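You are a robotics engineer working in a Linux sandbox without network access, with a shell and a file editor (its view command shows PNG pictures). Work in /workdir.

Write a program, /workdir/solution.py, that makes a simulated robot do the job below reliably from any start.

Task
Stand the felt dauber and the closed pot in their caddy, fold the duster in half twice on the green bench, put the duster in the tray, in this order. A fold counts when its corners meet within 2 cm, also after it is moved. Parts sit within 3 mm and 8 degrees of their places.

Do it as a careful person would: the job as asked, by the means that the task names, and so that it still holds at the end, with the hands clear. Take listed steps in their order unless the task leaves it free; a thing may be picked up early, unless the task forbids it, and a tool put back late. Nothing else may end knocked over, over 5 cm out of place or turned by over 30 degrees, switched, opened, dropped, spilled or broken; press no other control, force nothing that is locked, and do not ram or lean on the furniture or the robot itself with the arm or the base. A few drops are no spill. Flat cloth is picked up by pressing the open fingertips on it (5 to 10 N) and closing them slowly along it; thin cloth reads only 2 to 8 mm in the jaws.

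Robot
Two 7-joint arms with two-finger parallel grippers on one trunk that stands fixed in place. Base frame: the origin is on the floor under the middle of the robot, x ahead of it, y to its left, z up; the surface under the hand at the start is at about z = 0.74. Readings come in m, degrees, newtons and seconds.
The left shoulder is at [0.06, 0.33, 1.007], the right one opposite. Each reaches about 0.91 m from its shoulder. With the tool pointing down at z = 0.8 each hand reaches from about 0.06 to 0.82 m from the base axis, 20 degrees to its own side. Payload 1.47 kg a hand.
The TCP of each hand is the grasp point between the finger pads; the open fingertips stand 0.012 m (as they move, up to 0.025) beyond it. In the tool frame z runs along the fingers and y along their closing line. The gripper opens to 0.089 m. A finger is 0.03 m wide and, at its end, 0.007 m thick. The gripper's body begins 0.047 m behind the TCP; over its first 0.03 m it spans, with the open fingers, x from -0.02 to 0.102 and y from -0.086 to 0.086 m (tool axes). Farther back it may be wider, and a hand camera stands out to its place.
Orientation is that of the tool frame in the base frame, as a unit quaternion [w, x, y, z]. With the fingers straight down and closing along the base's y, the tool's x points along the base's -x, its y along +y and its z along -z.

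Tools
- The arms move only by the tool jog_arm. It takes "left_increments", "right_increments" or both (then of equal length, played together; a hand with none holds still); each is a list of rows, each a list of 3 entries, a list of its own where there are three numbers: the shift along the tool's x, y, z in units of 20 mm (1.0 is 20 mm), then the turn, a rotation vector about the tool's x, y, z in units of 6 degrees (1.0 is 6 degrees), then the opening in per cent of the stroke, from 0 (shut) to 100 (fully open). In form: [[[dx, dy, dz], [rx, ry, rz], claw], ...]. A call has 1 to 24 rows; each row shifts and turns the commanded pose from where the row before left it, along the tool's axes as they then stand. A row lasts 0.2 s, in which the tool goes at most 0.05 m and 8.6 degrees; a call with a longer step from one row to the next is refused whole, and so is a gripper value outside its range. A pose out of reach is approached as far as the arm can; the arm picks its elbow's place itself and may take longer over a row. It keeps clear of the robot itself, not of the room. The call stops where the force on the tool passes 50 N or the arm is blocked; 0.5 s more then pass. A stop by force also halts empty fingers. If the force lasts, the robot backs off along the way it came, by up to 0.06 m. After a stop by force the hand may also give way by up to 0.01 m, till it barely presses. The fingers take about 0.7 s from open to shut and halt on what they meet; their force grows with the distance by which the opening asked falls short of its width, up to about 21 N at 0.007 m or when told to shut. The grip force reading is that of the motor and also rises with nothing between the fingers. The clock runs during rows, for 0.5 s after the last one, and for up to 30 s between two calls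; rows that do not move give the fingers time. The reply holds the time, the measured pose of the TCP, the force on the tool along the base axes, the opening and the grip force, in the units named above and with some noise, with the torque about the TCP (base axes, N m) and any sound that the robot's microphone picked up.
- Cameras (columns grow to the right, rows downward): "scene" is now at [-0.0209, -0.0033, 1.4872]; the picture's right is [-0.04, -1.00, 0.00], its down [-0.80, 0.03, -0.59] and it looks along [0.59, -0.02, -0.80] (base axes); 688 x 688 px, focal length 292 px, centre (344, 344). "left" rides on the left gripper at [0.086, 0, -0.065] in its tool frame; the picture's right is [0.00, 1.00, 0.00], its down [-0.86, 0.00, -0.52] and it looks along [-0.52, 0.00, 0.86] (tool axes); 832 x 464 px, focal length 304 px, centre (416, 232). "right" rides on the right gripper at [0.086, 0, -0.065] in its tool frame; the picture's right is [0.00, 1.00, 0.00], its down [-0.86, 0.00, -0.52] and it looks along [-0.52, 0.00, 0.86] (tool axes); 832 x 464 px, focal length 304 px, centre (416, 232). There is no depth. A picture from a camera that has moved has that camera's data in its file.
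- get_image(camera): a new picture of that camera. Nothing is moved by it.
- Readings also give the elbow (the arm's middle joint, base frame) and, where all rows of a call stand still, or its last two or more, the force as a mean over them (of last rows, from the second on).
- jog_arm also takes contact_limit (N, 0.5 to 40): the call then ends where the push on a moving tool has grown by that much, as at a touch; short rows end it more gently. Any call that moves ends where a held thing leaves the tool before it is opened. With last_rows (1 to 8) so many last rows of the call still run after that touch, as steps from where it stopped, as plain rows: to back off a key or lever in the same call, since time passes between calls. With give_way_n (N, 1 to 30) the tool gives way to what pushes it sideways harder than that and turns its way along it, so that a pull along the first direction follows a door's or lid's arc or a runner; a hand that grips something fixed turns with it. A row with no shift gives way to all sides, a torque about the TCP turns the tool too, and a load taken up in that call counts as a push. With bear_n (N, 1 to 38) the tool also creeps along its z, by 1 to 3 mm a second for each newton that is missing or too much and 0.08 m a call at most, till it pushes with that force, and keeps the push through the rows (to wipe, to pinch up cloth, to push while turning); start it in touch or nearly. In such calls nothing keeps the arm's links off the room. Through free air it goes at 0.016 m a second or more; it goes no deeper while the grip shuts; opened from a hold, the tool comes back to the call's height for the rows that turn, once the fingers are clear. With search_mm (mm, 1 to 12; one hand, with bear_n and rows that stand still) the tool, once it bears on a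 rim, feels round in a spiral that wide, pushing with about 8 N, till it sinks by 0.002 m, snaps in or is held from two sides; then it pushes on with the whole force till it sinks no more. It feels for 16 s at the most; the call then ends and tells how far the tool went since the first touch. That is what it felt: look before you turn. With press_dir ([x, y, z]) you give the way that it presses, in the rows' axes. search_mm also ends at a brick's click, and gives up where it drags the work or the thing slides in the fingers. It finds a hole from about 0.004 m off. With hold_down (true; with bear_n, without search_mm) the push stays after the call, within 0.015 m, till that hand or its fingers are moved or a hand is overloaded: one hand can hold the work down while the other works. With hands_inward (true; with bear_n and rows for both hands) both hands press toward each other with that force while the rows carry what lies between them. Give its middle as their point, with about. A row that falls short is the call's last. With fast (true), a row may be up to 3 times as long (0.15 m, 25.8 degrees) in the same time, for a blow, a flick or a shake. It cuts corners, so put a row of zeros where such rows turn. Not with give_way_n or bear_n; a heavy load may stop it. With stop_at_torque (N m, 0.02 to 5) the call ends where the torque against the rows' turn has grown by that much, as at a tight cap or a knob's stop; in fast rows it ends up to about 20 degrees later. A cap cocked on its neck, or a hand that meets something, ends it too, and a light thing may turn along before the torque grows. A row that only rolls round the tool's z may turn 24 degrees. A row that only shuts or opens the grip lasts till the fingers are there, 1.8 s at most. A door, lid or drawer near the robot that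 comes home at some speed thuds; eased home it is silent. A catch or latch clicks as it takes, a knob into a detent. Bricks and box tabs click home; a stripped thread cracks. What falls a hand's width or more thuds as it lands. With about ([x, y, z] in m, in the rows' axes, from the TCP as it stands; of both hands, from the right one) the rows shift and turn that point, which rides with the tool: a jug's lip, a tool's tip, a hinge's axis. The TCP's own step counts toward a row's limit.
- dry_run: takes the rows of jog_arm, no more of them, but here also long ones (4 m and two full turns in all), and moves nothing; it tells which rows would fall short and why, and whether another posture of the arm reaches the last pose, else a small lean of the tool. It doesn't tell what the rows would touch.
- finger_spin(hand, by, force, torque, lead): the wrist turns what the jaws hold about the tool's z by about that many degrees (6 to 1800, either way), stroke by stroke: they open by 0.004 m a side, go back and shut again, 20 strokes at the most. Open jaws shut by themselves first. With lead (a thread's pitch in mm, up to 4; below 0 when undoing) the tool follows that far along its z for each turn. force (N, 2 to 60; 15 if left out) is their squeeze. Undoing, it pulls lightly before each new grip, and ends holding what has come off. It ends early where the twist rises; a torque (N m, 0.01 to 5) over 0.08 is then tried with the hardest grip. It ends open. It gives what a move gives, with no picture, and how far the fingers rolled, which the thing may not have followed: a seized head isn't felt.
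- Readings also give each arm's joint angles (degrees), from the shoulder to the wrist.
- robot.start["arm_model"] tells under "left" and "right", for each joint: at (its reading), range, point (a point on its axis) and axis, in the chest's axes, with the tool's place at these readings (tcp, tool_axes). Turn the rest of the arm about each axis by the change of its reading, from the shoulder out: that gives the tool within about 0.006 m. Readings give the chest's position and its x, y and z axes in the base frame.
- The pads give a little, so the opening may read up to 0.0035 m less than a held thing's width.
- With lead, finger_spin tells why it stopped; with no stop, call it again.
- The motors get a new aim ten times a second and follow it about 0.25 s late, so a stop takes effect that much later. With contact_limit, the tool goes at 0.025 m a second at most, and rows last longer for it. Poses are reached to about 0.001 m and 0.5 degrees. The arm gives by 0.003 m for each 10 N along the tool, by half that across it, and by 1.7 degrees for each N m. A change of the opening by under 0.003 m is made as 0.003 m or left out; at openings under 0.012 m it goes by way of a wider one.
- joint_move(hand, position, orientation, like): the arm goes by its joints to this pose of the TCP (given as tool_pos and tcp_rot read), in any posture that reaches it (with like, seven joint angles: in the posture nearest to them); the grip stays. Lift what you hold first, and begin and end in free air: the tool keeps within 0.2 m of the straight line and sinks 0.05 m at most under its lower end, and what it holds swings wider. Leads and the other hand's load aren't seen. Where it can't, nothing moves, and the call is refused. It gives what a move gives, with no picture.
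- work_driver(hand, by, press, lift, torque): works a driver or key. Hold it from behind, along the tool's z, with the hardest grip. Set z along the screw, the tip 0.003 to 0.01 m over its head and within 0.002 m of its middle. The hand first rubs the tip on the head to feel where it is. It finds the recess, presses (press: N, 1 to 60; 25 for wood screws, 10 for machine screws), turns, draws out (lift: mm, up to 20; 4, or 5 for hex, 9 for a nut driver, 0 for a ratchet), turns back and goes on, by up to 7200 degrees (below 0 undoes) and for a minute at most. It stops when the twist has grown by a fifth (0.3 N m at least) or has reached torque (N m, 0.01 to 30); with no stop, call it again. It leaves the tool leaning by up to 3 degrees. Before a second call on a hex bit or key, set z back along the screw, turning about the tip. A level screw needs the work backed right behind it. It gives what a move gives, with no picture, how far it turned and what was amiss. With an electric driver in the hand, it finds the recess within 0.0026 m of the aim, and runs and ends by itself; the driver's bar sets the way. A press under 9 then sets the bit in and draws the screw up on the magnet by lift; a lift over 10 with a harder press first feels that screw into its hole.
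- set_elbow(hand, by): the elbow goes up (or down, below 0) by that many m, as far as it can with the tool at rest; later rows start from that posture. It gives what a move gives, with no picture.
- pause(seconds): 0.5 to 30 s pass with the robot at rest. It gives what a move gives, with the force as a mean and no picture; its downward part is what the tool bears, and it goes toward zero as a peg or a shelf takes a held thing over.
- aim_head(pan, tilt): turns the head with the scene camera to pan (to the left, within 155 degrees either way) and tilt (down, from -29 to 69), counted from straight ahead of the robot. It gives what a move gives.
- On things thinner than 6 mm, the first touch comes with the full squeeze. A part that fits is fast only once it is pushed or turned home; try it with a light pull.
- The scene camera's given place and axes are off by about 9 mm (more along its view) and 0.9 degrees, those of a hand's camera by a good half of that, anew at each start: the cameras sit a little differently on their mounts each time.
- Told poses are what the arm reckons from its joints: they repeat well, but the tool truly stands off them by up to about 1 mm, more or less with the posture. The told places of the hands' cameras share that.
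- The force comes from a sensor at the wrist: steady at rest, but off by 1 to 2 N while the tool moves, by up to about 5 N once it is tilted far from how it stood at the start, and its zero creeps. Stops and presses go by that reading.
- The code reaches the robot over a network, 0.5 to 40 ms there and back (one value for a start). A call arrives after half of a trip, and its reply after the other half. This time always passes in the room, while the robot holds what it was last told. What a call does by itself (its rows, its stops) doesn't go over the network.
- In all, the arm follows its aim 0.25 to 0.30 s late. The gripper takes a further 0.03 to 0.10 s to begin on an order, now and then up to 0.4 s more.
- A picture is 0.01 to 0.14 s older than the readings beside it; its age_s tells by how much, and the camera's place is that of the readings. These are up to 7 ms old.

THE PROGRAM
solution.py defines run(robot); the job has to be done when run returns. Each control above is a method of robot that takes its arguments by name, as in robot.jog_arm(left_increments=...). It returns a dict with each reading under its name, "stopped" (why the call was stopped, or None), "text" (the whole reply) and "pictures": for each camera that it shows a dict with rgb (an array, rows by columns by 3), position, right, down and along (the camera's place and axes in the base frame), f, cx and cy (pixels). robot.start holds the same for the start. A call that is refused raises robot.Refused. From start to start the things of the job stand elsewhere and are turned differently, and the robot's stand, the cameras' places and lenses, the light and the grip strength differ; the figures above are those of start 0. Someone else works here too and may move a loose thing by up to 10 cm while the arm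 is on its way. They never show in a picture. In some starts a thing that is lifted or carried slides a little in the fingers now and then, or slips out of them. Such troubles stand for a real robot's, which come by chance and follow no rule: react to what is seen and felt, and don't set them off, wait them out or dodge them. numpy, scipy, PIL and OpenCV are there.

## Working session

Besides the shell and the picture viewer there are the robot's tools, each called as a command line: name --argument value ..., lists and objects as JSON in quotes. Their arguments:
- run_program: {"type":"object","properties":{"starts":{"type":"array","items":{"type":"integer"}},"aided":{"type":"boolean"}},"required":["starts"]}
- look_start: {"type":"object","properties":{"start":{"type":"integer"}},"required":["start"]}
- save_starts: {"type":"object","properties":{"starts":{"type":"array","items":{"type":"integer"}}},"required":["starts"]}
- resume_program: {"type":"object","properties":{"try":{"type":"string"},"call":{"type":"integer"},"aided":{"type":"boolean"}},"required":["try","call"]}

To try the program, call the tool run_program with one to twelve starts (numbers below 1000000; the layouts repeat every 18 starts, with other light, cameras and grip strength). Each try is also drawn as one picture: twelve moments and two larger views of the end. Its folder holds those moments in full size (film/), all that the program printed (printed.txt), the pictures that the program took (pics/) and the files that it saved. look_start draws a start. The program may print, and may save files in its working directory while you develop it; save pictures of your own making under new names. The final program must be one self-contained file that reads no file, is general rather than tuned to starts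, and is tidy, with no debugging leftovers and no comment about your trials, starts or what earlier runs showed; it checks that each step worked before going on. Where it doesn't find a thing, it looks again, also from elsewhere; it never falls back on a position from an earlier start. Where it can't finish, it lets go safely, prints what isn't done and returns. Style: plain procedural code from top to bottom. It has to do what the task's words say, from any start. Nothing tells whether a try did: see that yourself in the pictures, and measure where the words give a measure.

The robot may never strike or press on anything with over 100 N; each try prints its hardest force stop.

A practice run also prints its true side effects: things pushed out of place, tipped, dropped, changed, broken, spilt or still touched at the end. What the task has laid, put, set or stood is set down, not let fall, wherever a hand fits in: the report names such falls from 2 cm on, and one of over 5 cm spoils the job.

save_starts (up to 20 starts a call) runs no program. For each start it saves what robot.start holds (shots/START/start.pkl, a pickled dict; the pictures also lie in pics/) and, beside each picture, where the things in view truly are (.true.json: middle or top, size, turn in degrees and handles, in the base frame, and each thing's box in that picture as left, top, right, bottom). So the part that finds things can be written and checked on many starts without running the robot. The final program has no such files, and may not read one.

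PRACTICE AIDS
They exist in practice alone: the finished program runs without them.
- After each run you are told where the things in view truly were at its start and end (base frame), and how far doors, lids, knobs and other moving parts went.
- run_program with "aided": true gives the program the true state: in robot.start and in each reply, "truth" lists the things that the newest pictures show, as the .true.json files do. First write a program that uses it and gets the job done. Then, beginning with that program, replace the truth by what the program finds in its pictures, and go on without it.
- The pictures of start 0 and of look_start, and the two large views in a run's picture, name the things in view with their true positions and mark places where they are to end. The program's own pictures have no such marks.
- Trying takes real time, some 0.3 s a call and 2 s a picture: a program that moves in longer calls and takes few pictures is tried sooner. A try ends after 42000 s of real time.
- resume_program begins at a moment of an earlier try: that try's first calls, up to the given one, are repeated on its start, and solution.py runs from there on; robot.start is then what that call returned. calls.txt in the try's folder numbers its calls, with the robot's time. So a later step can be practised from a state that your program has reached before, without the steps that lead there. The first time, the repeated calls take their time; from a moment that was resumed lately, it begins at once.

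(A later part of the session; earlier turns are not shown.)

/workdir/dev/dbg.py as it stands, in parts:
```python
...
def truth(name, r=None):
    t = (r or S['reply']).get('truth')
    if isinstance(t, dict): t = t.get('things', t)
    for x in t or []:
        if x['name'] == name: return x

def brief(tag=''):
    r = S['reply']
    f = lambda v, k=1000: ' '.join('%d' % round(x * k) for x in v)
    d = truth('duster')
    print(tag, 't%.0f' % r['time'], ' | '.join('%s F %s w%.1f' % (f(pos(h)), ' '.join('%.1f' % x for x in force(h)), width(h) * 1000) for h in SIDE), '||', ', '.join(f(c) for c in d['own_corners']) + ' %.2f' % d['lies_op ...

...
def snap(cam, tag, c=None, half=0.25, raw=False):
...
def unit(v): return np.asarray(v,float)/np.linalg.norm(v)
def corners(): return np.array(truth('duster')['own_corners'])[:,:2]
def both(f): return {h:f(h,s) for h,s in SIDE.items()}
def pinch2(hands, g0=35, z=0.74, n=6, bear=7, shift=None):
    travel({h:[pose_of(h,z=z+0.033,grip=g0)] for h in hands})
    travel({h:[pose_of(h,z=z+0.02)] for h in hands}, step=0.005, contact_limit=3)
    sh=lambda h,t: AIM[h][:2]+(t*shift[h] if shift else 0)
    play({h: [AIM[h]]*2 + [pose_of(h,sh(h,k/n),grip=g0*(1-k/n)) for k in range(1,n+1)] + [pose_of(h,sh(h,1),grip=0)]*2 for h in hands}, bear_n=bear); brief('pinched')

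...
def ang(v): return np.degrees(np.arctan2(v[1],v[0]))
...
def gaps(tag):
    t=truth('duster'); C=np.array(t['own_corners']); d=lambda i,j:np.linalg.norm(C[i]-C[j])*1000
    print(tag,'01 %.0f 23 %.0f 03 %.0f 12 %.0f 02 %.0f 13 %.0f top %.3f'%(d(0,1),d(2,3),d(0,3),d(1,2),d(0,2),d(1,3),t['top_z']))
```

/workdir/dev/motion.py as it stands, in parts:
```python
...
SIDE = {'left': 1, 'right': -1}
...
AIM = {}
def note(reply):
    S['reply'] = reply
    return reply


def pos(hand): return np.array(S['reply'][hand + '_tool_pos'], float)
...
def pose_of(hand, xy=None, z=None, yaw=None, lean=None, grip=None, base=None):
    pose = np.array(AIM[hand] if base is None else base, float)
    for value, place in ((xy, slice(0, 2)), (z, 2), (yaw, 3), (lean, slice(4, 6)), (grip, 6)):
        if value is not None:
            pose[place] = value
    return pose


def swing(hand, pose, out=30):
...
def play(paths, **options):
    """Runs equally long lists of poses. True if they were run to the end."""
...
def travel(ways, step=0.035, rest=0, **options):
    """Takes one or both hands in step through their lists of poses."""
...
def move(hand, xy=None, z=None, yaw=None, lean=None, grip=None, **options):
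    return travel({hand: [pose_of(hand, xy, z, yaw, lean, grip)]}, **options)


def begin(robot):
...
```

View /workdir/dev/v.jpg

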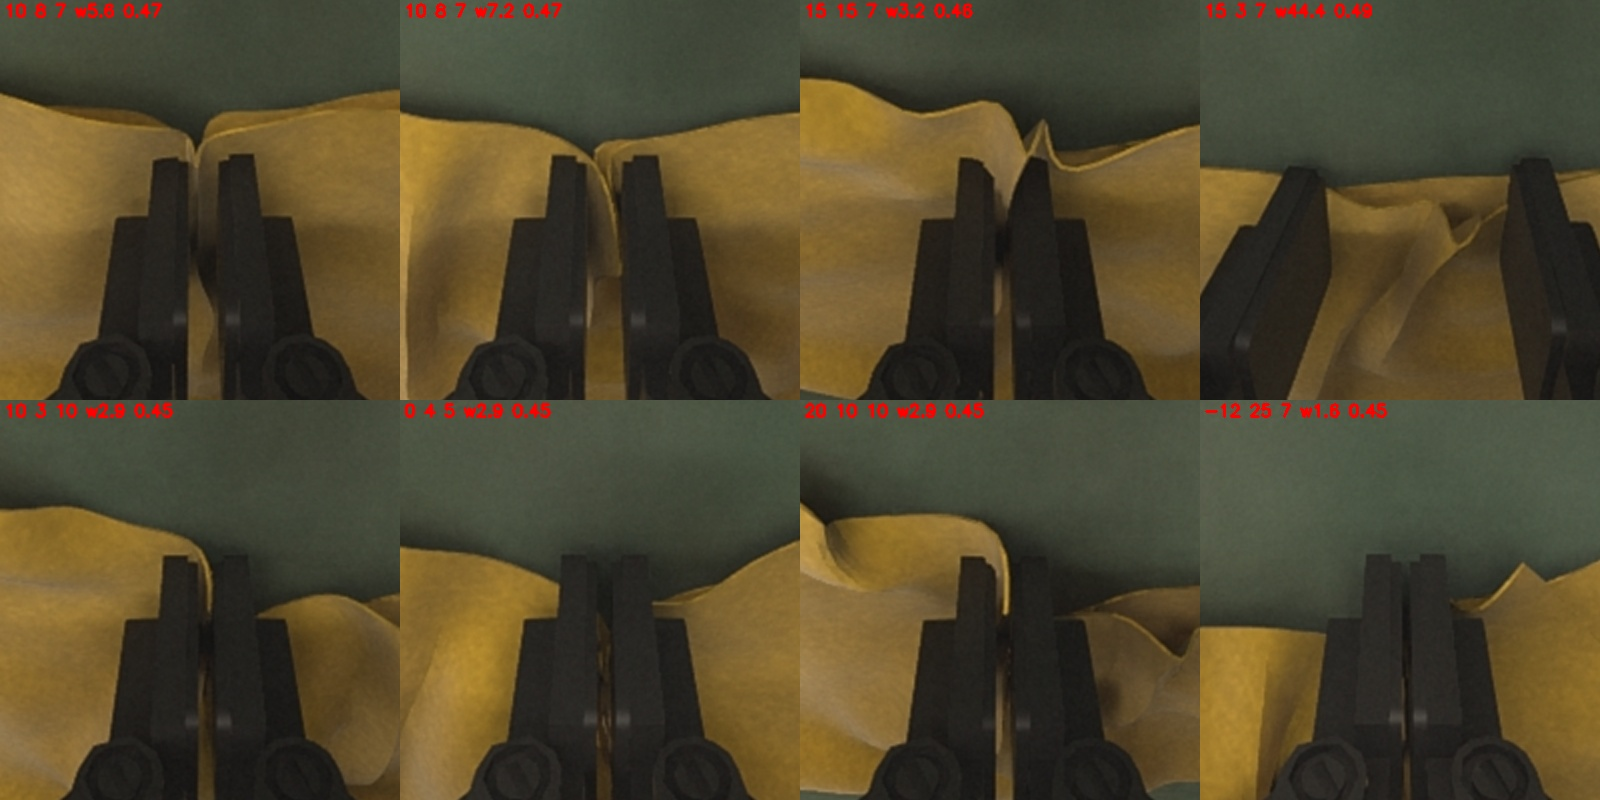

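```bash
cd /workdir; ls; ls dev runs; cat dev/motion.py; cat dev/mk.sh; nproc; free -g
```

```text
dev
pics
runs
shots
solution.py
start0
dev:
base.py
base_old.py
cal1.py
cal2.py
cal3.py
cal4.py
cal5.py
col1.py
common.py
dbg.py
dust0.png
dust1.png
e1.py
e10.py
e11.py
e12.py
e13.py
e14.py
e15.py
e2.py
e3.py
e4.py
e5.py
e6.py
e7.py
e8.py
e9.py
geo1.py
geo2.py
mk.sh
model.py
mont.py
motion.py
scenes0.png
scenes1.png
v.jpg
v.png

runs:
002_start0
003_start0
004_start3
005_start3
006_start3
007_start0
007_start3
007_start7
007_start9
008_start0
009_start1
009_start3
010_start1
010_start3
011_start1
012_start3
013_start3
014_start3
015_start3
016_start3
017_start3
018_start3
019_start3
020_start3
021_start3
022_start3
import numpy as np, cv2, time, pickle
from scipy.spatial.transform import Rotation as Rot
from scipy.optimize import least_squares

SIDE = {'left': 1, 'right': -1}
S = {}
AIM = {}


def note(reply):
    S['reply'] = reply
    return reply


def pos(hand): return np.array(S['reply'][hand + '_tool_pos'], float)
def width(hand): return S['reply'][hand + '_grip_width']
def force(hand): return np.array(S['reply'][hand + '_force'], float)


def rot(hand):
    w, x, y, z = S['reply'][hand + '_tcp_rot']
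    return Rot.from_quat([x, y, z, w]).as_matrix()


def frame(pose):
    """Tool axes of a pose [x, y, z, yaw, lean x, lean y, opening]; the fingertips lean that way."""
    lean = Rot.from_rotvec(np.radians([pose[5], -pose[4], 0]))
    return (lean * Rot.from_euler('z', pose[3], degrees=True)).as_matrix() @ np.diag([-1., 1, -1])


def measured(hand):
    R, old = rot(hand), AIM[hand]
    tip = R[:, 2]
    lean = np.degrees(np.arccos(np.clip(-tip[2], -1, 1))) * tip[:2] / max(np.hypot(*tip[:2]), 1e-9)
    Z = Rot.from_rotvec(np.radians([-lean[1], lean[0], 0])).as_matrix() @ R
    yaw = np.degrees(np.arctan2(-Z[1, 0], -Z[0, 0]))
    return np.r_[pos(hand), old[3] + (yaw - old[3] + 180) % 360 - 180, lean, old[6]]


def forward(hand, joints):
    """Elbow, TCP and tool axes at these joint angles."""
    model = S['model'][hand]
    turns = Rot.from_rotvec(np.array(model['axis']) * np.radians(np.array(joints) - model['at'])[:, None]).as_matrix()
    R, t = np.eye(3), np.array(S['chest'], float)
    for k, (turn, point) in enumerate(zip(turns, np.array(model['point']))):
        if k == 3:
            elbow = R @ point + t
        t = t + R @ (point - turn @ point)
        R = R @ turn
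    return elbow, R @ model['tcp'] + t, R @ np.array(model['tool_axes']).T


def posture(hand, pose, out=30):
    """Joint angles that reach the pose with the elbow swung outward, or None."""
    side, R = SIDE[hand], frame(pose)
    shoulder = np.array(S['chest']) + S['model'][hand]['point'][0]
    ray = pose[:3] - 0.247 * R[:, 2] - shoulder
    bearing = np.degrees(np.arctan2(ray[1], ray[0]))
    ray = ray / np.linalg.norm(ray)
    outward = side * np.cross([0, 0, 1], ray)
    outward /= np.linalg.norm(outward)
    up = side * np.cross(ray, outward)
    normal = outward * np.cos(np.radians(out)) - up * np.sin(np.radians(out))

    def error(joints):
        elbow, tcp, axes = forward(hand, joints)
        return np.r_[tcp - pose[:3], 0.3 * Rot.from_matrix(R.T @ axes).as_rotvec(), 0.05 * (elbow - shoulder) @ normal]

    limits = np.array(S['model'][hand]['range']) + [6, -6]
    limits[1, 0] = 0
    guess = [-side * bearing - 70, 30, 70, 105, -25, 85, side * (pose[3] - bearing) - 165]
    fit = least_squares(error, np.clip(guess, limits[:, 0] + 1, limits[:, 1] - 1), bounds=limits.T, x_scale=50, max_nfev=40)
    return fit.x if np.linalg.norm(fit.fun[:6]) < 0.001 else None


def pose_of(hand, xy=None, z=None, yaw=None, lean=None, grip=None, base=None):
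    pose = np.array(AIM[hand] if base is None else base, float)
    for value, place in ((xy, slice(0, 2)), (z, 2), (yaw, 3), (lean, slice(4, 6)), (grip, 6)):
        if value is not None:
            pose[place] = value
    return pose


def swing(hand, pose, out=30):
    joints = posture(hand, pose, out)
    if joints is None:
        print('NO POSTURE', hand, pose.round(3)); return False
    x, y, z, w = Rot.from_matrix(frame(pose)).as_quat()
    try:
        note(S['robot'].joint_move(hand=hand, position=pose[:3].tolist(), orientation=[w, x, y, z], like=joints.tolist()))
    except S['robot'].Refused as e:
        print('REFUSED', hand, pose.round(3), e); return False
    AIM[hand] = np.r_[pose[:6], AIM[hand][6]]
    return True


def play(paths, **options):
    """Runs equally long lists of poses. True if they were run to the end."""
    for first in range(0, len(next(iter(paths.values()))), 24):
        rows = {}
        for hand, poses in paths.items():
            rows[hand + '_increments'] = []
            for pose in poses[first:first + 24]:
                R = frame(AIM[hand])
                turn = np.degrees(Rot.from_matrix(R.T @ frame(pose)).as_rotvec())
                rows[hand + '_increments'].append([(R.T @ (pose[:3] - AIM[hand][:3]) / 0.02).tolist(), (turn / 6).tolist(), float(np.clip(pose[6], 0, 100))])
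                AIM[hand] = pose
        reply = note(S['robot'].jog_arm(**rows, **options))
        short = 'out of reach' in reply['text']
        if short: print('SHORT', [l[-110:] for l in reply['text'].split('\n') if 'out of reach' in l])
        if reply['stopped'] and 'contact_limit' not in options: print('STOP', reply['stopped'][:150])
        if reply['stopped'] or short or 'bear_n' in options:
            for hand in paths:
                AIM[hand] = measured(hand)
        if reply['stopped'] or short:
            return False
    return True


def travel(ways, step=0.035, rest=0, **options):
    """Takes one or both hands in step through their lists of poses."""
    paths = {hand: [AIM[hand]] for hand in ways}
    for goals in zip(*ways.values()):
        moves = [goal - paths[hand][-1] for hand, goal in zip(ways, goals)]
        count = max(max(np.linalg.norm(d[:3]) / step, (abs(d[3]) + np.hypot(d[4], d[5])) / 8, 1) for d in moves)
        for hand, goal in zip(ways, goals):
            paths[hand] += list(np.linspace(paths[hand][-1], goal, int(np.ceil(count - 1e-6)) + 1)[1:])
    return play({hand: path[1:] + [path[-1]] * rest for hand, path in paths.items()}, **options)


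def move(hand, xy=None, z=None, yaw=None, lean=None, grip=None, **options):
    return travel({hand: [pose_of(hand, xy, z, yaw, lean, grip)]}, **options)


def begin(robot):
    S.update(robot=robot, model=robot.start.get('arm_model') or pickle.loads(MODEL), chest=robot.start['chest position'])
    note(robot.start)
    for hand, side in SIDE.items():
        j = robot.start[hand + '_joint angles']
        p = pos(hand) - [0.06, side * 0.33, 0]
        shut = S['reply'][hand + '_grip_force'] > 5
        AIM[hand] = np.array([0, 0, 0, np.degrees(np.arctan2(p[1], p[0])) + side * (j[6] + 170), 0, 0, 0 if shut else min(100, width(hand) / 0.000888)])
        AIM[hand] = measured(hand)
#!/bin/sh
cd /workdir; cat dev/motion.py dev/model.py dev/dbg.py dev/$1.py > solution.py
2
               total        used        free      shared  buff/cache   available
Mem:               3           0           3           0           0           3
Swap:              0           0           0
```

```bash
cd /workdir; cat dev/dbg.py; cat dev/e7.py; cat dev/e10.py; cat dev/e12.py; cat dev/e13.py
```

```text
def shot(c):
    r = S['robot'].get_image(camera=c)
    S['img'] = r
    return r['pictures'][c]

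def truth(name, r=None):
    t = (r or S['reply']).get('truth')
    if isinstance(t, dict): t = t.get('things', t)
    for x in t or []:
        if x['name'] == name: return x

def brief(tag=''):
    r = S['reply']
    f = lambda v, k=1000: ' '.join('%d' % round(x * k) for x in v)
    d = truth('duster')
    print(tag, 't%.0f' % r['time'], ' | '.join('%s F %s w%.1f' % (f(pos(h)), ' '.join('%.1f' % x for x in force(h)), width(h) * 1000) for h in SIDE), '||', ', '.join(f(c) for c in d['own_corners']) + ' %.2f' % d['lies_open'] if d else '')

def dproject(p, P):
    P = np.atleast_2d(P) - np.array(p['position'])
    z = P @ np.array(p['along'])
    return np.stack([p['cx'] + p['f'] * (P @ np.array(p['right'])) / z, p['cy'] + p['f'] * (P @ np.array(p['down'])) / z], 1)

DBG = []
def tile(im, tag):
    cv2.putText(im, str(tag), (4, 16), 0, 0.55, (0, 0, 255), 2)
    DBG.append(cv2.resize(im, (400, 400)))
    r = DBG + [np.zeros((400, 400, 3), np.uint8)] * (-len(DBG) % 4)
    cv2.imwrite('dbg.jpg', np.vstack([np.hstack(r[k:k + 4]) for k in range(0, len(r), 4)]))

def snap(cam, tag, c=None, half=0.25, raw=False):
    p = shot(cam); d = truth('duster', S['img']); res = half / 200
    if c is None: c = d['centre']
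    n = 400; g = (np.arange(n) - n / 2) * res
    if raw:
        im = p['rgb'][:, :, ::-1]; h, w = im.shape[:2]
        if raw is True: im = cv2.resize(im[:, (w - h) // 2:(w + h) // 2], (n, n), interpolation=cv2.INTER_AREA)
        else:
            u = dproject(p, c)[0]; k = 2 * raw / n
            im = cv2.warpAffine(im, np.array([[k, 0, u[0] - raw], [0, k, u[1] - raw]]), (n, n), flags=cv2.INTER_CUBIC | cv2.WARP_INVERSE_MAP)
    else:
        X = c[0] - g[:, None] + 0 * g[None, :]; Y = c[1] - g[None, :] + 0 * g[:, None]
        uv = dproject(p, np.stack([X.ravel(), Y.ravel(), np.full(X.size, 0.742)], 1)).astype(np.float32)
        im = cv2.remap(p['rgb'], uv[:, 0].reshape(n, n), uv[:, 1].reshape(n, n), cv2.INTER_LINEAR)[:, :, ::-1].copy()
        for k, q in enumerate(d['own_corners'] if d else []):
            u = (int(n / 2 - (q[1] - c[1]) / res), int(n / 2 - (q[0] - c[0]) / res))
            cv2.circle(im, u, 3, (255, 0, 0), 1); cv2.putText(im, str(k), (u[0] + 5, u[1]), 0, 0.5, (255, 0, 0), 1)
    tile(im, str(tag) + (' %.2f' % d['lies_open'] if d else ''))
    return p

def tr(n):
    t=truth(n); print('   ',n,t and (t['centre'],t['tilt'],t['foot_top_z']), pos('right'),force('right'),width('right'))

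def parts(verbose=False):
    T={n:np.array(truth(n)['centre']) for n in ['caddy','turned pot','turned lid','felt dauber']}
    a=np.radians(truth('caddy')['yaw']); ax=np.array([np.cos(a),np.sin(a),0]); h='right'
    swing(h,pose_of(h,(0.42,-0.2),1.0,-90))
    for n,zg,g0,dest,up in [('felt dauber',0.787,50,T['caddy']+0.043*ax,0.02),('turned pot',0.781,80,T['caddy']-0.0276*ax,0.02),('turned lid',0.785,50,T['caddy']-0.0276*ax,0.05)]:
        c=T[n]
        travel({h:[pose_of(h,c[:2],0.88,grip=g0),pose_of(h,c[:2],zg,grip=g0)]},rest=1)
        move(h,grip=0)
        travel({h:[pose_of(h,z=0.86),pose_of(h,dest[:2],0.86),pose_of(h,dest[:2],zg+up)]},rest=2)
        move(h,z=zg,step=0.004,contact_limit=4)
        if verbose: tr(n)
        move(h,grip=g0); move(h,z=0.88)
        if verbose: tr(n)

def pinch(h, g0=50, z=0.74, n=8, bear=7):
    move(h, z=z+0.035, grip=g0)
    move(h, z=z+0.005, step=0.005, contact_limit=3)
    p=AIM[h]
    play({h: [p]*2 + [pose_of(h,grip=g0*(1-k/n)) for k in range(1,n+1)] + [pose_of(h,grip=0)]*2}, bear_n=bear); brief('pinched')

def unit(v): return np.asarray(v,float)/np.linalg.norm(v)
def corners(): return np.array(truth('duster')['own_corners'])[:,:2]
def both(f): return {h:f(h,s) for h,s in SIDE.items()}
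def pinch2(hands, g0=35, z=0.74, n=6, bear=7, shift=None):
    travel({h:[pose_of(h,z=z+0.033,grip=g0)] for h in hands})
    travel({h:[pose_of(h,z=z+0.02)] for h in hands}, step=0.005, contact_limit=3)
    sh=lambda h,t: AIM[h][:2]+(t*shift[h] if shift else 0)
    play({h: [AIM[h]]*2 + [pose_of(h,sh(h,k/n),grip=g0*(1-k/n)) for k in range(1,n+1)] + [pose_of(h,sh(h,1),grip=0)]*2 for h in hands}, bear_n=bear); brief('pinched')

import builtins
LOG=open('log.txt','w')
def print(*a): builtins.print(*a,file=LOG,flush=True)

def unpinch(hands, g1=50, n=5, bear=4, shift=None):
    sh=lambda h,t: AIM[h][:2]+(t*shift[h] if shift else 0)
    play({h: [AIM[h]]*3 + [pose_of(h,sh(h,k/n),grip=g1*k/n) for k in range(1,n+1)] + [pose_of(h,sh(h,1),grip=g1)] for h in hands}, bear_n=bear); brief('unpinched')
def ang(v): return np.degrees(np.arctan2(v[1],v[0]))
def near(a,b,m=360): return b+(a-b+m/2)%m-m/2
def gaps(tag):
    t=truth('duster'); C=np.array(t['own_corners']); d=lambda i,j:np.linalg.norm(C[i]-C[j])*1000
    print(tag,'01 %.0f 23 %.0f 03 %.0f 12 %.0f 02 %.0f 13 %.0f top %.3f'%(d(0,1),d(2,3),d(0,3),d(1,2),d(0,2),d(1,3),t['top_z']))
def run(robot):
    begin(robot)
    d=truth('duster'); b=truth('green bench')['top']; x0=b[0]-.34; y1=b[1]+.64
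    swing('left',pose_of('left',(0.4,0.3),1.0,90)); brief('sw'); print(S['reply']['left_joint angles'],S['reply']['text'][:200])
    parts()
    C=np.array(d['corners'])[:,:2]; a=np.array(d['own_corners'][1][:2])
    f=C[np.argmax(np.linalg.norm(C-a,axis=1))]; m=np.array(d['centre'][:2])
    A=a+0.025*(m-a)/np.linalg.norm(m-a); B=f+0.025*(m-f)/np.linalg.norm(m-f)
    th=np.degrees(np.arctan2(*(A-B)[::-1]))
    print(A,B,th)
    swing('right',pose_of('right',B-[0,0.25],0.95,th))
    swing('left',pose_of('left',A,0.92,180+th),45)
    snap('left','start',half=0.15)
    pinch('left')
    snap('left','pinched',raw=True)
    move('right',B,0.9)
    pinch('right')
    snap('right','pinched',raw=True)
    yc=y1-0.17; xc=max(x0+0.025,0.32)+0.15
    mid=(A+B)/2; r=np.linalg.norm(A-B)/2
    L=[pose_of('left',z=0.82)];R=[pose_of('right',z=0.82)]
    for k in range(1,7):
        t=k/6; an=th+(90-th)*t; u=np.array([np.cos(np.radians(an)),np.sin(np.radians(an))]); c=mid+(np.array([xc,yc])-mid)*t; z=0.82+0.26*t
        L.append(pose_of('left',c+r*u,z,180+an)); R.append(pose_of('right',c-r*u,z,th+(20-th)*t))
    travel({'left':L,'right':R},0.03); brief('turned')
    snap('scene','hang',c=(xc,yc,0.95),raw=150)
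    for k in range(7):
        r+=0.01
        travel({'left':[pose_of('left',(xc,yc+r))],'right':[pose_of('right',(xc,yc-r))]},0.005,rest=2); brief('r%.3f'%r)
        if force('right')[1]-force('left')[1]>4: break
    snap('scene','taut',c=(xc,yc,0.95),raw=150)
    r-=0.005
    W=[(xc+0.17,1.06,30,0),(xc+0.15,1.0,30,0),(xc-0.14,0.78,0,0)]
    way=lambda W:{h:[pose_of(h,(x,yc+s*r),z,lean=(l,0),grip=g) for x,z,l,g in W] for h,s in SIDE.items()}
    travel(way(W),0.025); brief('laid')
    travel(way([(xc-0.14,0.772,0,0),(xc-0.14,0.772,0,50),(xc-0.14,0.9,0,50)]),0.025); brief('open')
    move('right',(0.35,-0.25),1.0)
    move('left',(xc+0.03,yc),1.05,grip=100)
    snap('left','laid')
def run(robot):
    begin(robot); note(robot.pause(seconds=0.5))
    b=truth('green bench')['top']; x0=b[0]-.34; y1=b[1]+.64
    yc=y1-0.17; xc=max(x0+0.025,0.32)+0.15
    C=corners()
    e=unit(C[0]-C[3]); n=np.array([-e[1],e[0]]); th=ang(e)-90
    a,b=(0.026,0.017)
    P={'left':C[0]+a*n-b*e,'right':C[3]+a*n+b*e}
    for h,s in SIDE.items(): swing(h,pose_of(h,P[h],0.85,s*270+th))
    pinch2(SIDE,55)
    if min(map(width,SIDE))<0.0008: return
    r=np.linalg.norm(P['left']-P['right'])/2-0.015
    way=lambda W:both(lambda h,s:[pose_of(h,(x,yc+s*r),z,s*270,lean=(l,0),grip=g) for x,z,l,g in W])
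    travel(way([(xc+0.05,0.85,0,0),(xc-0.1,1.07,0,0)])); brief('up')
    travel(both(lambda h,s:[pose_of(h,(xc-0.1,yc+s*0.2))]),step=0.005,contact_limit=2.5); brief('taut')
    r=(pos('left')[1]-pos('right')[1])/2-0.004
    snap('scene','taut',c=(xc-0.1,yc,0.95),raw=150)
    travel(way([(xc-0.17,1.05,0,0),(xc-0.15,1.0,0,0),(xc+0.08,0.78,0,0),(xc+0.10,0.769,0,0)]),0.025); brief('laid')
    unpinch(SIDE,55,shift=both(lambda h,s:np.array([0.024,0])))
    travel(both(lambda h,s:[pose_of(h,z=0.85)])); brief('open')
    def view(tag):
        move('right',(0.45,-0.25),0.95)
        swing('left',pose_of('left',(xc+0.03,yc),1.05,180))
        move('left',grip=100)
        snap('left',tag,half=0.2)
    view('laid')
    C=corners()
    e=unit(C[0]+C[1]-C[3]-C[2]); th=ang(e)-90
    P={'left':(C[0]+C[1])/2-0.017*e,'right':(C[2]+C[3])/2+0.017*e}
    for h,s in SIDE.items(): swing(h,pose_of(h,P[h],0.85,s*270+th))
    pinch2(SIDE,50)
    snap('left','pinched',raw=True); snap('right','pinched',raw=True)
    if min(map(width,SIDE))<0.0008: return
    n=np.array([-e[1],e[0]])
    way=lambda W:both(lambda h,s:[pose_of(h,P[h]+x*n,z,lean=-l*n,grip=g) for x,z,l,g in W])
    travel(way([(0,0.91,0,0)]),0.02,rest=2); brief('up')
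    snap('left','hang',raw=True)
    travel(way([(-0.1,0.91,0,0),(-0.09,0.87,0,0),(0.0,0.775,30,0),(0.02,0.772,30,0)]),0.02); brief('laid')
    snap('left','laid',raw=True)
    travel(way([(0.02,0.775,30,25),(0.02,0.775,30,25),(0.06,0.80,30,25),(0.06,0.9,0,25)]),0.02); brief('open')
    view('fold1')
def run(robot):
    begin(robot); note(robot.pause(seconds=0.5))
    b=truth('green bench')['top']; x0=b[0]-.34; y1=b[1]+.64
    yc=y1-0.17; xc=max(x0+0.025,0.32)+0.15
    def view(tag):
        move('right',(0.45,-0.25),0.95)
        swing('left',pose_of('left',(xc+0.03,yc),1.0,180))
        move('left',grip=100)
        snap('left',tag,half=0.2); gaps(tag)
    C=corners()
    e=unit(C[1]-C[2]); th=ang(e)-90; n=np.array([-e[1],e[0]]); L=np.linalg.norm(C[1]-C[2])
    P={'left':C[1]-n*L/2-0.017*e,'right':C[2]-n*L/2+0.017*e}
    for h,s in SIDE.items(): swing(h,pose_of(h,P[h],0.85,s*90+th))
    pinch2(SIDE,50)
    if min(map(width,SIDE))<0.0008: return
    way=lambda W:both(lambda h,s:[pose_of(h,P[h]-x*n,z,grip=g) for x,z,g in W])
    travel(way([(0,0.925,0),(-0.14,0.925,0)]),0.02,rest=3); brief('up'); gaps('up')
    travel(way([(-0.13,0.905,0),(-0.09,0.885,0),(-0.04,0.85,0),(0.02,0.80,0),(0.06,0.775,0),(0.08,0.772,0)]),0.02); brief('laid'); gaps('laid')
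    travel(way([(0.08,0.772,20),(0.08,0.774,20),(0.12,0.78,20),(0.12,0.88,20)]),0.02); brief('open')
    view('fold1')
    C=corners(); a=(C[0]+C[1])/2; b=(C[2]+C[3])/2
    e=unit(a-b); th=ang(e)-90; n=np.array([-e[1],e[0]]); p=(a+b)/2-n*L/4
    P={'left':p+0.055*n,'right':p-0.055*n}
    print(P)
    swing('left',pose_of('left',P['left'],0.85,th+360*0+0+180*0,lean=0*n),45)
    for lean in (0,10,20):
      for yl,yr in ((0,-180),(180,-180),(0,0),(180,0)):
        print(lean,yl,yr,posture('left',pose_of('left',P['left'],0.77,yl,-lean*n)) is not None, posture('right',pose_of('right',P['right'],0.77,yr,lean*n)) is not None)
VAR=2
def run(robot):
    begin(robot); note(robot.pause(seconds=0.5))
    b=truth('green bench')['top']; x0=b[0]-.34; y1=b[1]+.64
    yc=y1-0.17; xc=max(x0+0.025,0.32)+0.15; L=0.307
    def view(tag):
        if pos('right')[1]>-0.2: move('right',(0.45,-0.25),0.95)
        swing('left',pose_of('left',(xc+0.05,yc),0.97,180))
        move('left',grip=100)
        snap('left',tag,half=0.15); gaps(tag)
    C=corners(); a=(C[0]+C[1])/2; b=(C[2]+C[3])/2
    e=unit(a-b); th=ang(e)-90; n=np.array([e[1],-e[0]]); p=(a+b)/2+n*L/4
    LAY=[(0.01,0.905,0),(0.05,0.885,0),(0.10,0.85,0),(0.16,0.80,0),(0.20,0.777,0),(0.22,0.774,0)]
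    REL=[(0.22,0.774,25),(0.22,0.776,25),(0.26,0.782,25),(0.26,0.88,25)]
    if VAR==1:
        h='left'
        swing(h,pose_of(h,p,0.85,180+th))
        pinch2([h],70); snap(h,'pinched',raw=True)
        if width(h)<0.0008: return
        way=lambda W:{h:[pose_of(h,p+(0.12-x)*e,z,grip=g) for x,z,g in W]}
        travel(way([(0.12,0.925,0),(0,0.925,0)]),0.02,rest=3); brief('up'); gaps('up')
        snap('scene','hang',c=(*(p+0.12*e),0.85),raw=80)
    else:
        P={'left':p+0.055*n,'right':p-0.055*n}
        swing('left',pose_of('left',P['left'],0.85,180+th,lean=(0,0)),50)
        swing('right',pose_of('right',P['right']-[0,0.2],0.85,th),50)
        move('right',P['right'],0.85,lean=10*n)
        pinch2(SIDE,55); snap('left','pinched',raw=True); snap('right','pinched',raw=True)
        if min(map(width,SIDE))<0.0008: return
        way=lambda W:both(lambda h,s:[pose_of(h,P[h]+(x-0.16)*e-0.04*n,z,grip=g) for x,z,g in W])
        travel(way([(0.16,0.925,0),(0,0.925,0)]),0.02,rest=3); brief('up'); gaps('up')
        snap('scene','hang',c=(*(p-0.16*e),0.85),raw=80)
    travel(way(LAY),0.02); brief('laid'); gaps('laid')
    travel(way(REL),0.02); brief('open')
    view('fold2')
```

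```bash
cd /workdir; cat > dev/e16.py <<'EOF'
def dirv(a): return np.array([np.cos(np.radians(a)),np.sin(np.radians(a))])
def run(robot):
    begin(robot); note(robot.pause(seconds=0.5))
    b=truth('green bench')['top']; x0=b[0]-.34; y1=b[1]+.64
    yc=y1-0.17; xc=max(x0+0.025,0.32)+0.15; L=0.307
    def view(tag,c):
        if pos('right')[1]>-0.2: move('right',(0.45,-0.25),0.95,lean=(0,0))
        swing('left',pose_of('left',(c[0]+0.03,c[1]),0.97,180,(0,0)))
        move('left',grip=100)
        snap('left',tag,half=0.15); gaps(tag)
    C=corners(); a=(C[0]+C[1])/2; b=(C[2]+C[3])/2
    e=unit(a-b); th=ang(e)-90; n=np.array([e[1],-e[0]]); m=(a+b)/2
    P={'left':m+0.13*n,'right':m+0.020*n}
    swing('left',pose_of('left',P['left'],0.85,180+th,lean=(0,0)),50)
    swing('right',pose_of('right',P['right']-[0,0.2],0.85,th),50)
    move('right',P['right'],0.85,lean=10*n)
    pinch2(SIDE,55); snap('left','pinched',raw=True); snap('right','pinched',raw=True)
    if min(map(width,SIDE))<0.0008: return
    c0=(P['left']+P['right'])/2; r=0.055
    def at(c,z,phi,back=0,g=0,lr=10):
        u=dirv(phi); d=dirv(phi+90)
        return both(lambda h,s:pose_of(h,c+s*r*u,z,phi+90+s*90,lean=-back*d+(lr*u if s<0 else 0*u),grip=g))
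    def go(L,step=0.02,**k): return travel(both(lambda h,s:[p[h] for p in L]),step,**k)
    phi=58; d=dirv(phi+90); end=np.array([max(x0+0.09,0.36),y1-0.15]); st=end-0.22*d
    go([at(c0,0.925,th)],rest=2); brief('up'); gaps('up')
    go([at(c0+(st-c0)*t,0.935,th+(phi-th)*t) for t in np.linspace(0,1,7)[1:]],rest=3); brief('turned'); gaps('turned')
    snap('scene','hang',c=(*st,0.85),raw=80)
    go([at(st+s*d,z,phi,l) for s,z,l in [(0.01,0.905,0),(0.05,0.885,5),(0.10,0.85,10),(0.16,0.80,20),(0.20,0.777,30),(0.22,0.772,30)]]); brief('laid'); gaps('laid')
    go([at(st+s*d,z,phi,30,g) for s,z,g in [(0.22,0.774,20),(0.22,0.774,20),(0.22,0.774,20),(0.25,0.80,20),(0.25,0.88,20)]]); brief('open')
    view('fold2',end-0.07*d)
EOF
dev/mk.sh e16
```

```text
(no output)
```

resume_program --try "016_start3" --call 76 --aided true

```text
start 3: the program ran to its end; ended at 188 s after 18 calls; force stops 0; side effects: none; picture: runs/023_start3/film.png
truly, at the start (base frame, m): caddy middle [0.4, -0.1, 0.748], turned -90.0 degrees; turned pot middle [0.301, -0.05, 0.759], turned 38.0 degrees; turned lid middle [0.372, 0.063, 0.756], turned -110.0 degrees; felt dauber middle [0.384, -0.203, 0.767], turned 22.0 degrees; duster middle [0.463, 0.233, 0.756], its own corners [[0.508, 0.251, 0.741], [0.549, 0.168, 0.761], [0.335, 0.225, 0.741], [0.469, 0.322, 0.741]], 29% lying open; green bench top [0.59, -0.22, 0.74], turned 180.0 degrees; tray top [0.589, -0.086, 0.745], turned -80.0 degrees; maple pillar middle [0.362, -0.273, 0.822], turned -90.0 degrees; maple pillar middle [0.362, -0.321, 0.822], turned -90.0 degrees; maple pillar middle [0.362, -0.369, 0.822], turned -90.0 degrees; red candle middle [0.308, -0.273, 0.78], turned -90.0 degrees; red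 candle middle [0.308, -0.321, 0.78], turned -90.0 degrees; maple pillar middle [0.362, -0.417, 0.822], turned -90.0 degrees; vane wheel middle [0.528, -0.33, 0.763], turned -90.0 degrees; pillar rack middle [0.335, -0.345, 0.752], turned -90.0 degrees; red candle middle [0.308, -0.369, 0.78], turned -90.0 degrees
truly, at the end (base frame, m): caddy middle [0.4, -0.1, 0.748], turned -90.0 degrees; turned pot middle [0.4, -0.073, 0.763], turned 39.0 degrees; turned lid middle [0.4, -0.073, 0.79], turned -110.0 degrees; felt dauber middle [0.399, -0.142, 0.771], turned 22.0 degrees; duster middle [0.439, 0.235, 0.745], its own corners [[0.5, 0.177, 0.741], [0.451, 0.133, 0.742], [0.452, 0.127, 0.741], [0.525, 0.171, 0.743]], 29% lying open; green bench top [0.59, -0.22, 0.74], turned 180.0 degrees; tray top [0.589, -0.086, 0.745], turned -80.0 degrees; maple pillar middle [0.362, -0.273, 0.822], turned -90.0 degrees; maple pillar middle [0.362, -0.321, 0.822], turned -90.0 degrees; maple pillar middle [0.362, -0.369, 0.822], turned -90.0 degrees; vane wheel middle [0.528, -0.33, 0.763], turned -90.0 degrees; red candle middle [0.308, -0.273, 0.78], turned -90.0 degrees; maple pillar middle [0.362, -0.417, 0.822], turned -90.0 degrees; red candle middle [0.308, -0.321, 0.78], turned -90.0 degrees; pillar rack middle [0.335, -0.345, 0.752], turned -90.0 degrees; red candle middle [0.308, -0.369, 0.78], turned -90.0 degrees
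truly, parts that move: postal carton back wall turns from 90 (shut) to 0 (open) degrees: 178 at the start, 178 to 178 on the way, 178 at the end; postal carton back bottom flap turns from 90 (shut) to 0 (open) degrees: 0 at the start, 0 to 0 on the way, 0 at the end
```

```bash
cd /workdir; cat runs/023_start3/log.txt
```

```text
pinched t166 533 244 766 F -0.5 0.3 7.6 w3.2 | 423 244 769 F -0.2 0.3 6.7 w1.9 || 413 394 741, 407 379 741, 409 106 741, 414 96 741 0.46
up t169 533 246 922 F 0.2 -0.1 -0.2 w3.2 | 422 243 920 F 0.4 0.0 -0.2 w1.9 || 449 275 741, 416 243 757, 411 228 755, 460 202 741 0.09
up 01 49 23 57 03 74 12 16 02 62 13 62 top 0.914
turned t173 576 201 931 F 0.1 -0.2 -0.2 w3.2 | 518 108 931 F -0.1 0.2 -0.1 w1.9 || 498 171 741, 514 103 768, 519 90 765, 503 164 741 0.09
turned 01 75 23 79 03 9 12 14 02 87 13 68 top 0.923
laid t177 388 317 770 F 1.0 -0.3 1.3 w3.2 | 331 222 767 F 0.8 0.0 0.3 w1.9 || 501 177 741, 451 133 742, 452 127 741, 525 171 743 0.28
laid 01 67 23 85 03 25 12 6 02 70 13 83 top 0.768
open t180 364 334 876 F 0.5 -0.5 -0.2 w17.3 | 306 238 875 F 0.8 0.3 -0.1 w18.0 || 500 177 741, 451 133 742, 452 127 741, 525 171 743 0.29
fold2 01 66 23 85 03 26 12 6 02 69 13 83 top 0.767
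```

View /workdir/runs/023_start3/dbg.jpg

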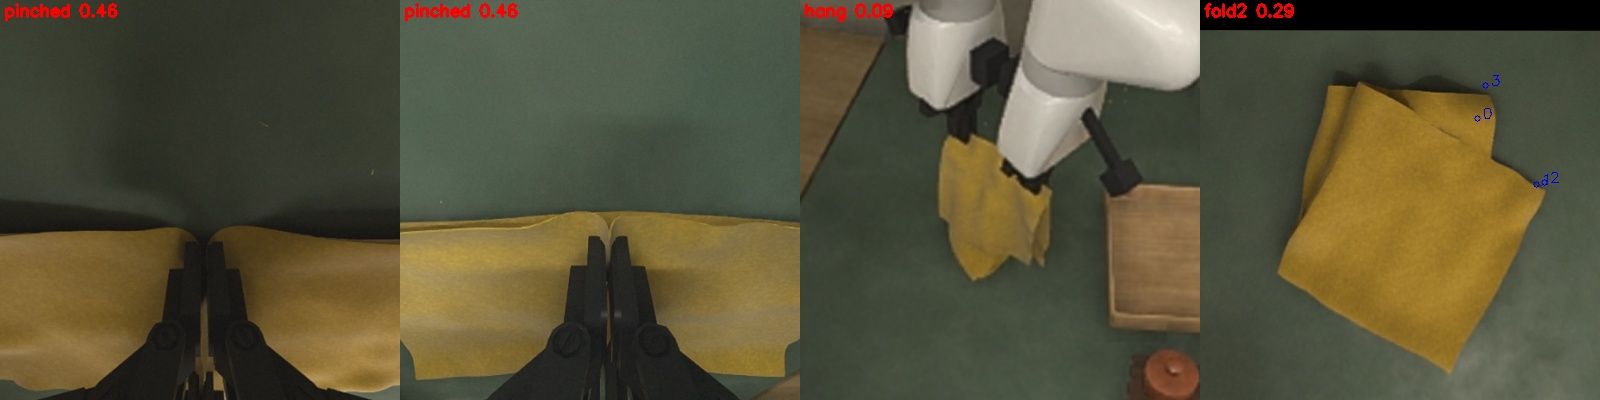

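```bash
cd /workdir; cat >> dev/dbg.py <<'EOF'
def dirv(a): return np.array([np.cos(np.radians(a)),np.sin(np.radians(a))])
def edge_pinch(h, edge, d, yaw, D=0.04, off=0.008, lean=6, bear=7, n=6, stay=1.0):
    w=D+off; g0=w/0.000888; c=edge+d*(D-w/2)+0.02*np.sin(np.radians(-lean))*d
    swing(h,pose_of(h,c,0.84,yaw,lean*d))
    move(h,z=0.778,grip=g0)
    move(h,z=0.755,step=0.005,contact_limit=3)
    p=AIM[h][:2]
    play({h:[AIM[h]]*2+[pose_of(h,p+stay*d*w/2*k/n,grip=g0*(1-k/n)) for k in range(1,n+1)]+[pose_of(h,p+stay*d*w/2,grip=0)]*2},bear_n=bear); brief('pinched')
EOF
cat > dev/e17.py <<'EOF'
def run(robot):
    begin(robot); note(robot.pause(seconds=0.5))
    b=truth('green bench')['top']; x0=b[0]-.34; y1=b[1]+.64
    def view(tag,c):
        swing('left',pose_of('left',(c[0]+0.03,c[1]),0.97,180,(0,0)))
        move('left',grip=100)
        snap('left',tag,half=0.15); gaps(tag)
    C=corners(); a=(C[0]+C[1])/2; b=(C[2]+C[3])/2; L=np.linalg.norm(a-b)
    e=unit(a-b); th=ang(e)-90; n=np.array([e[1],-e[0]]); h='left'; d=-e
    edge=a+0.065*n
    edge_pinch(h,edge,d,180+th); snap(h,'pinched',raw=True)
    way=lambda W:{h:[pose_of(h,edge+s*d,z,lean=-l*d,grip=g) for s,z,l,g in W]}
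    travel(way([(0.05,0.82,0,0),(0.10,0.87,0,0),(0.155,0.885,10,0)]),0.02); brief('up'); gaps('up')
    snap('scene','hang',c=(*(edge+0.1*d),0.80),raw=80)
    travel(way([(0.20,0.86,20,0),(L-0.075,0.81,30,0),(L-0.05,0.78,30,0)]),0.02); brief('laid'); gaps('laid')
    snap(h,'laid',raw=True)
    travel(way([(L-0.05,0.783,30,30)]*3+[(L-0.02,0.82,30,30),(L-0.02,0.88,30,30)]),0.02); brief('open')
    view('fold2',edge+0.23*d)
EOF
dev/mk.sh e17
```

```text
(no output)
```

resume_program --try "016_start3" --call 76 --aided true

```text
start 3: the program ran to its end; ended at 172 s after 14 calls; force stops 0; side effects: none; picture: runs/024_start3/film.png
truly, at the start (base frame, m): caddy middle [0.4, -0.1, 0.748], turned -90.0 degrees; turned pot middle [0.301, -0.05, 0.759], turned 38.0 degrees; turned lid middle [0.372, 0.063, 0.756], turned -110.0 degrees; felt dauber middle [0.384, -0.203, 0.767], turned 22.0 degrees; duster middle [0.463, 0.233, 0.756], its own corners [[0.508, 0.251, 0.741], [0.549, 0.168, 0.761], [0.335, 0.225, 0.741], [0.469, 0.322, 0.741]], 29% lying open; green bench top [0.59, -0.22, 0.74], turned 180.0 degrees; tray top [0.589, -0.086, 0.745], turned -80.0 degrees; maple pillar middle [0.362, -0.273, 0.822], turned -90.0 degrees; maple pillar middle [0.362, -0.321, 0.822], turned -90.0 degrees; maple pillar middle [0.362, -0.369, 0.822], turned -90.0 degrees; red candle middle [0.308, -0.273, 0.78], turned -90.0 degrees; red candle middle [0.308, -0.321, 0.78], turned -90.0 degrees; maple pillar middle [0.362, -0.417, 0.822], turned -90.0 degrees; vane wheel middle [0.528, -0.33, 0.763], turned -90.0 degrees; pillar rack middle [0.335, -0.345, 0.752], turned -90.0 degrees; red candle middle [0.308, -0.369, 0.78], turned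 -90.0 degrees
truly, at the end (base frame, m): caddy middle [0.4, -0.1, 0.748], turned -90.0 degrees; turned pot middle [0.4, -0.073, 0.763], turned 39.0 degrees; turned lid middle [0.4, -0.073, 0.79], turned -110.0 degrees; felt dauber middle [0.399, -0.142, 0.771], turned 22.0 degrees; duster middle [0.469, 0.199, 0.744], its own corners [[0.371, 0.332, 0.741], [0.407, 0.14, 0.746], [0.406, 0.08, 0.742], [0.405, 0.079, 0.741]], 37% lying open; green bench top [0.59, -0.22, 0.74], turned 180.0 degrees; tray top [0.589, -0.086, 0.745], turned -80.0 degrees; maple pillar middle [0.362, -0.273, 0.822], turned -90.0 degrees; maple pillar middle [0.362, -0.321, 0.822], turned -90.0 degrees; maple pillar middle [0.362, -0.369, 0.822], turned -90.0 degrees; vane wheel middle [0.528, -0.33, 0.763], turned -90.0 degrees; red candle middle [0.308, -0.273, 0.78], turned -90.0 degrees; maple pillar middle [0.362, -0.417, 0.822], turned -90.0 degrees; red candle middle [0.308, -0.321, 0.78], turned -90.0 degrees; pillar rack middle [0.335, -0.345, 0.752], turned -90.0 degrees; red candle middle [0.308, -0.369, 0.78], turned -90.0 degrees
```

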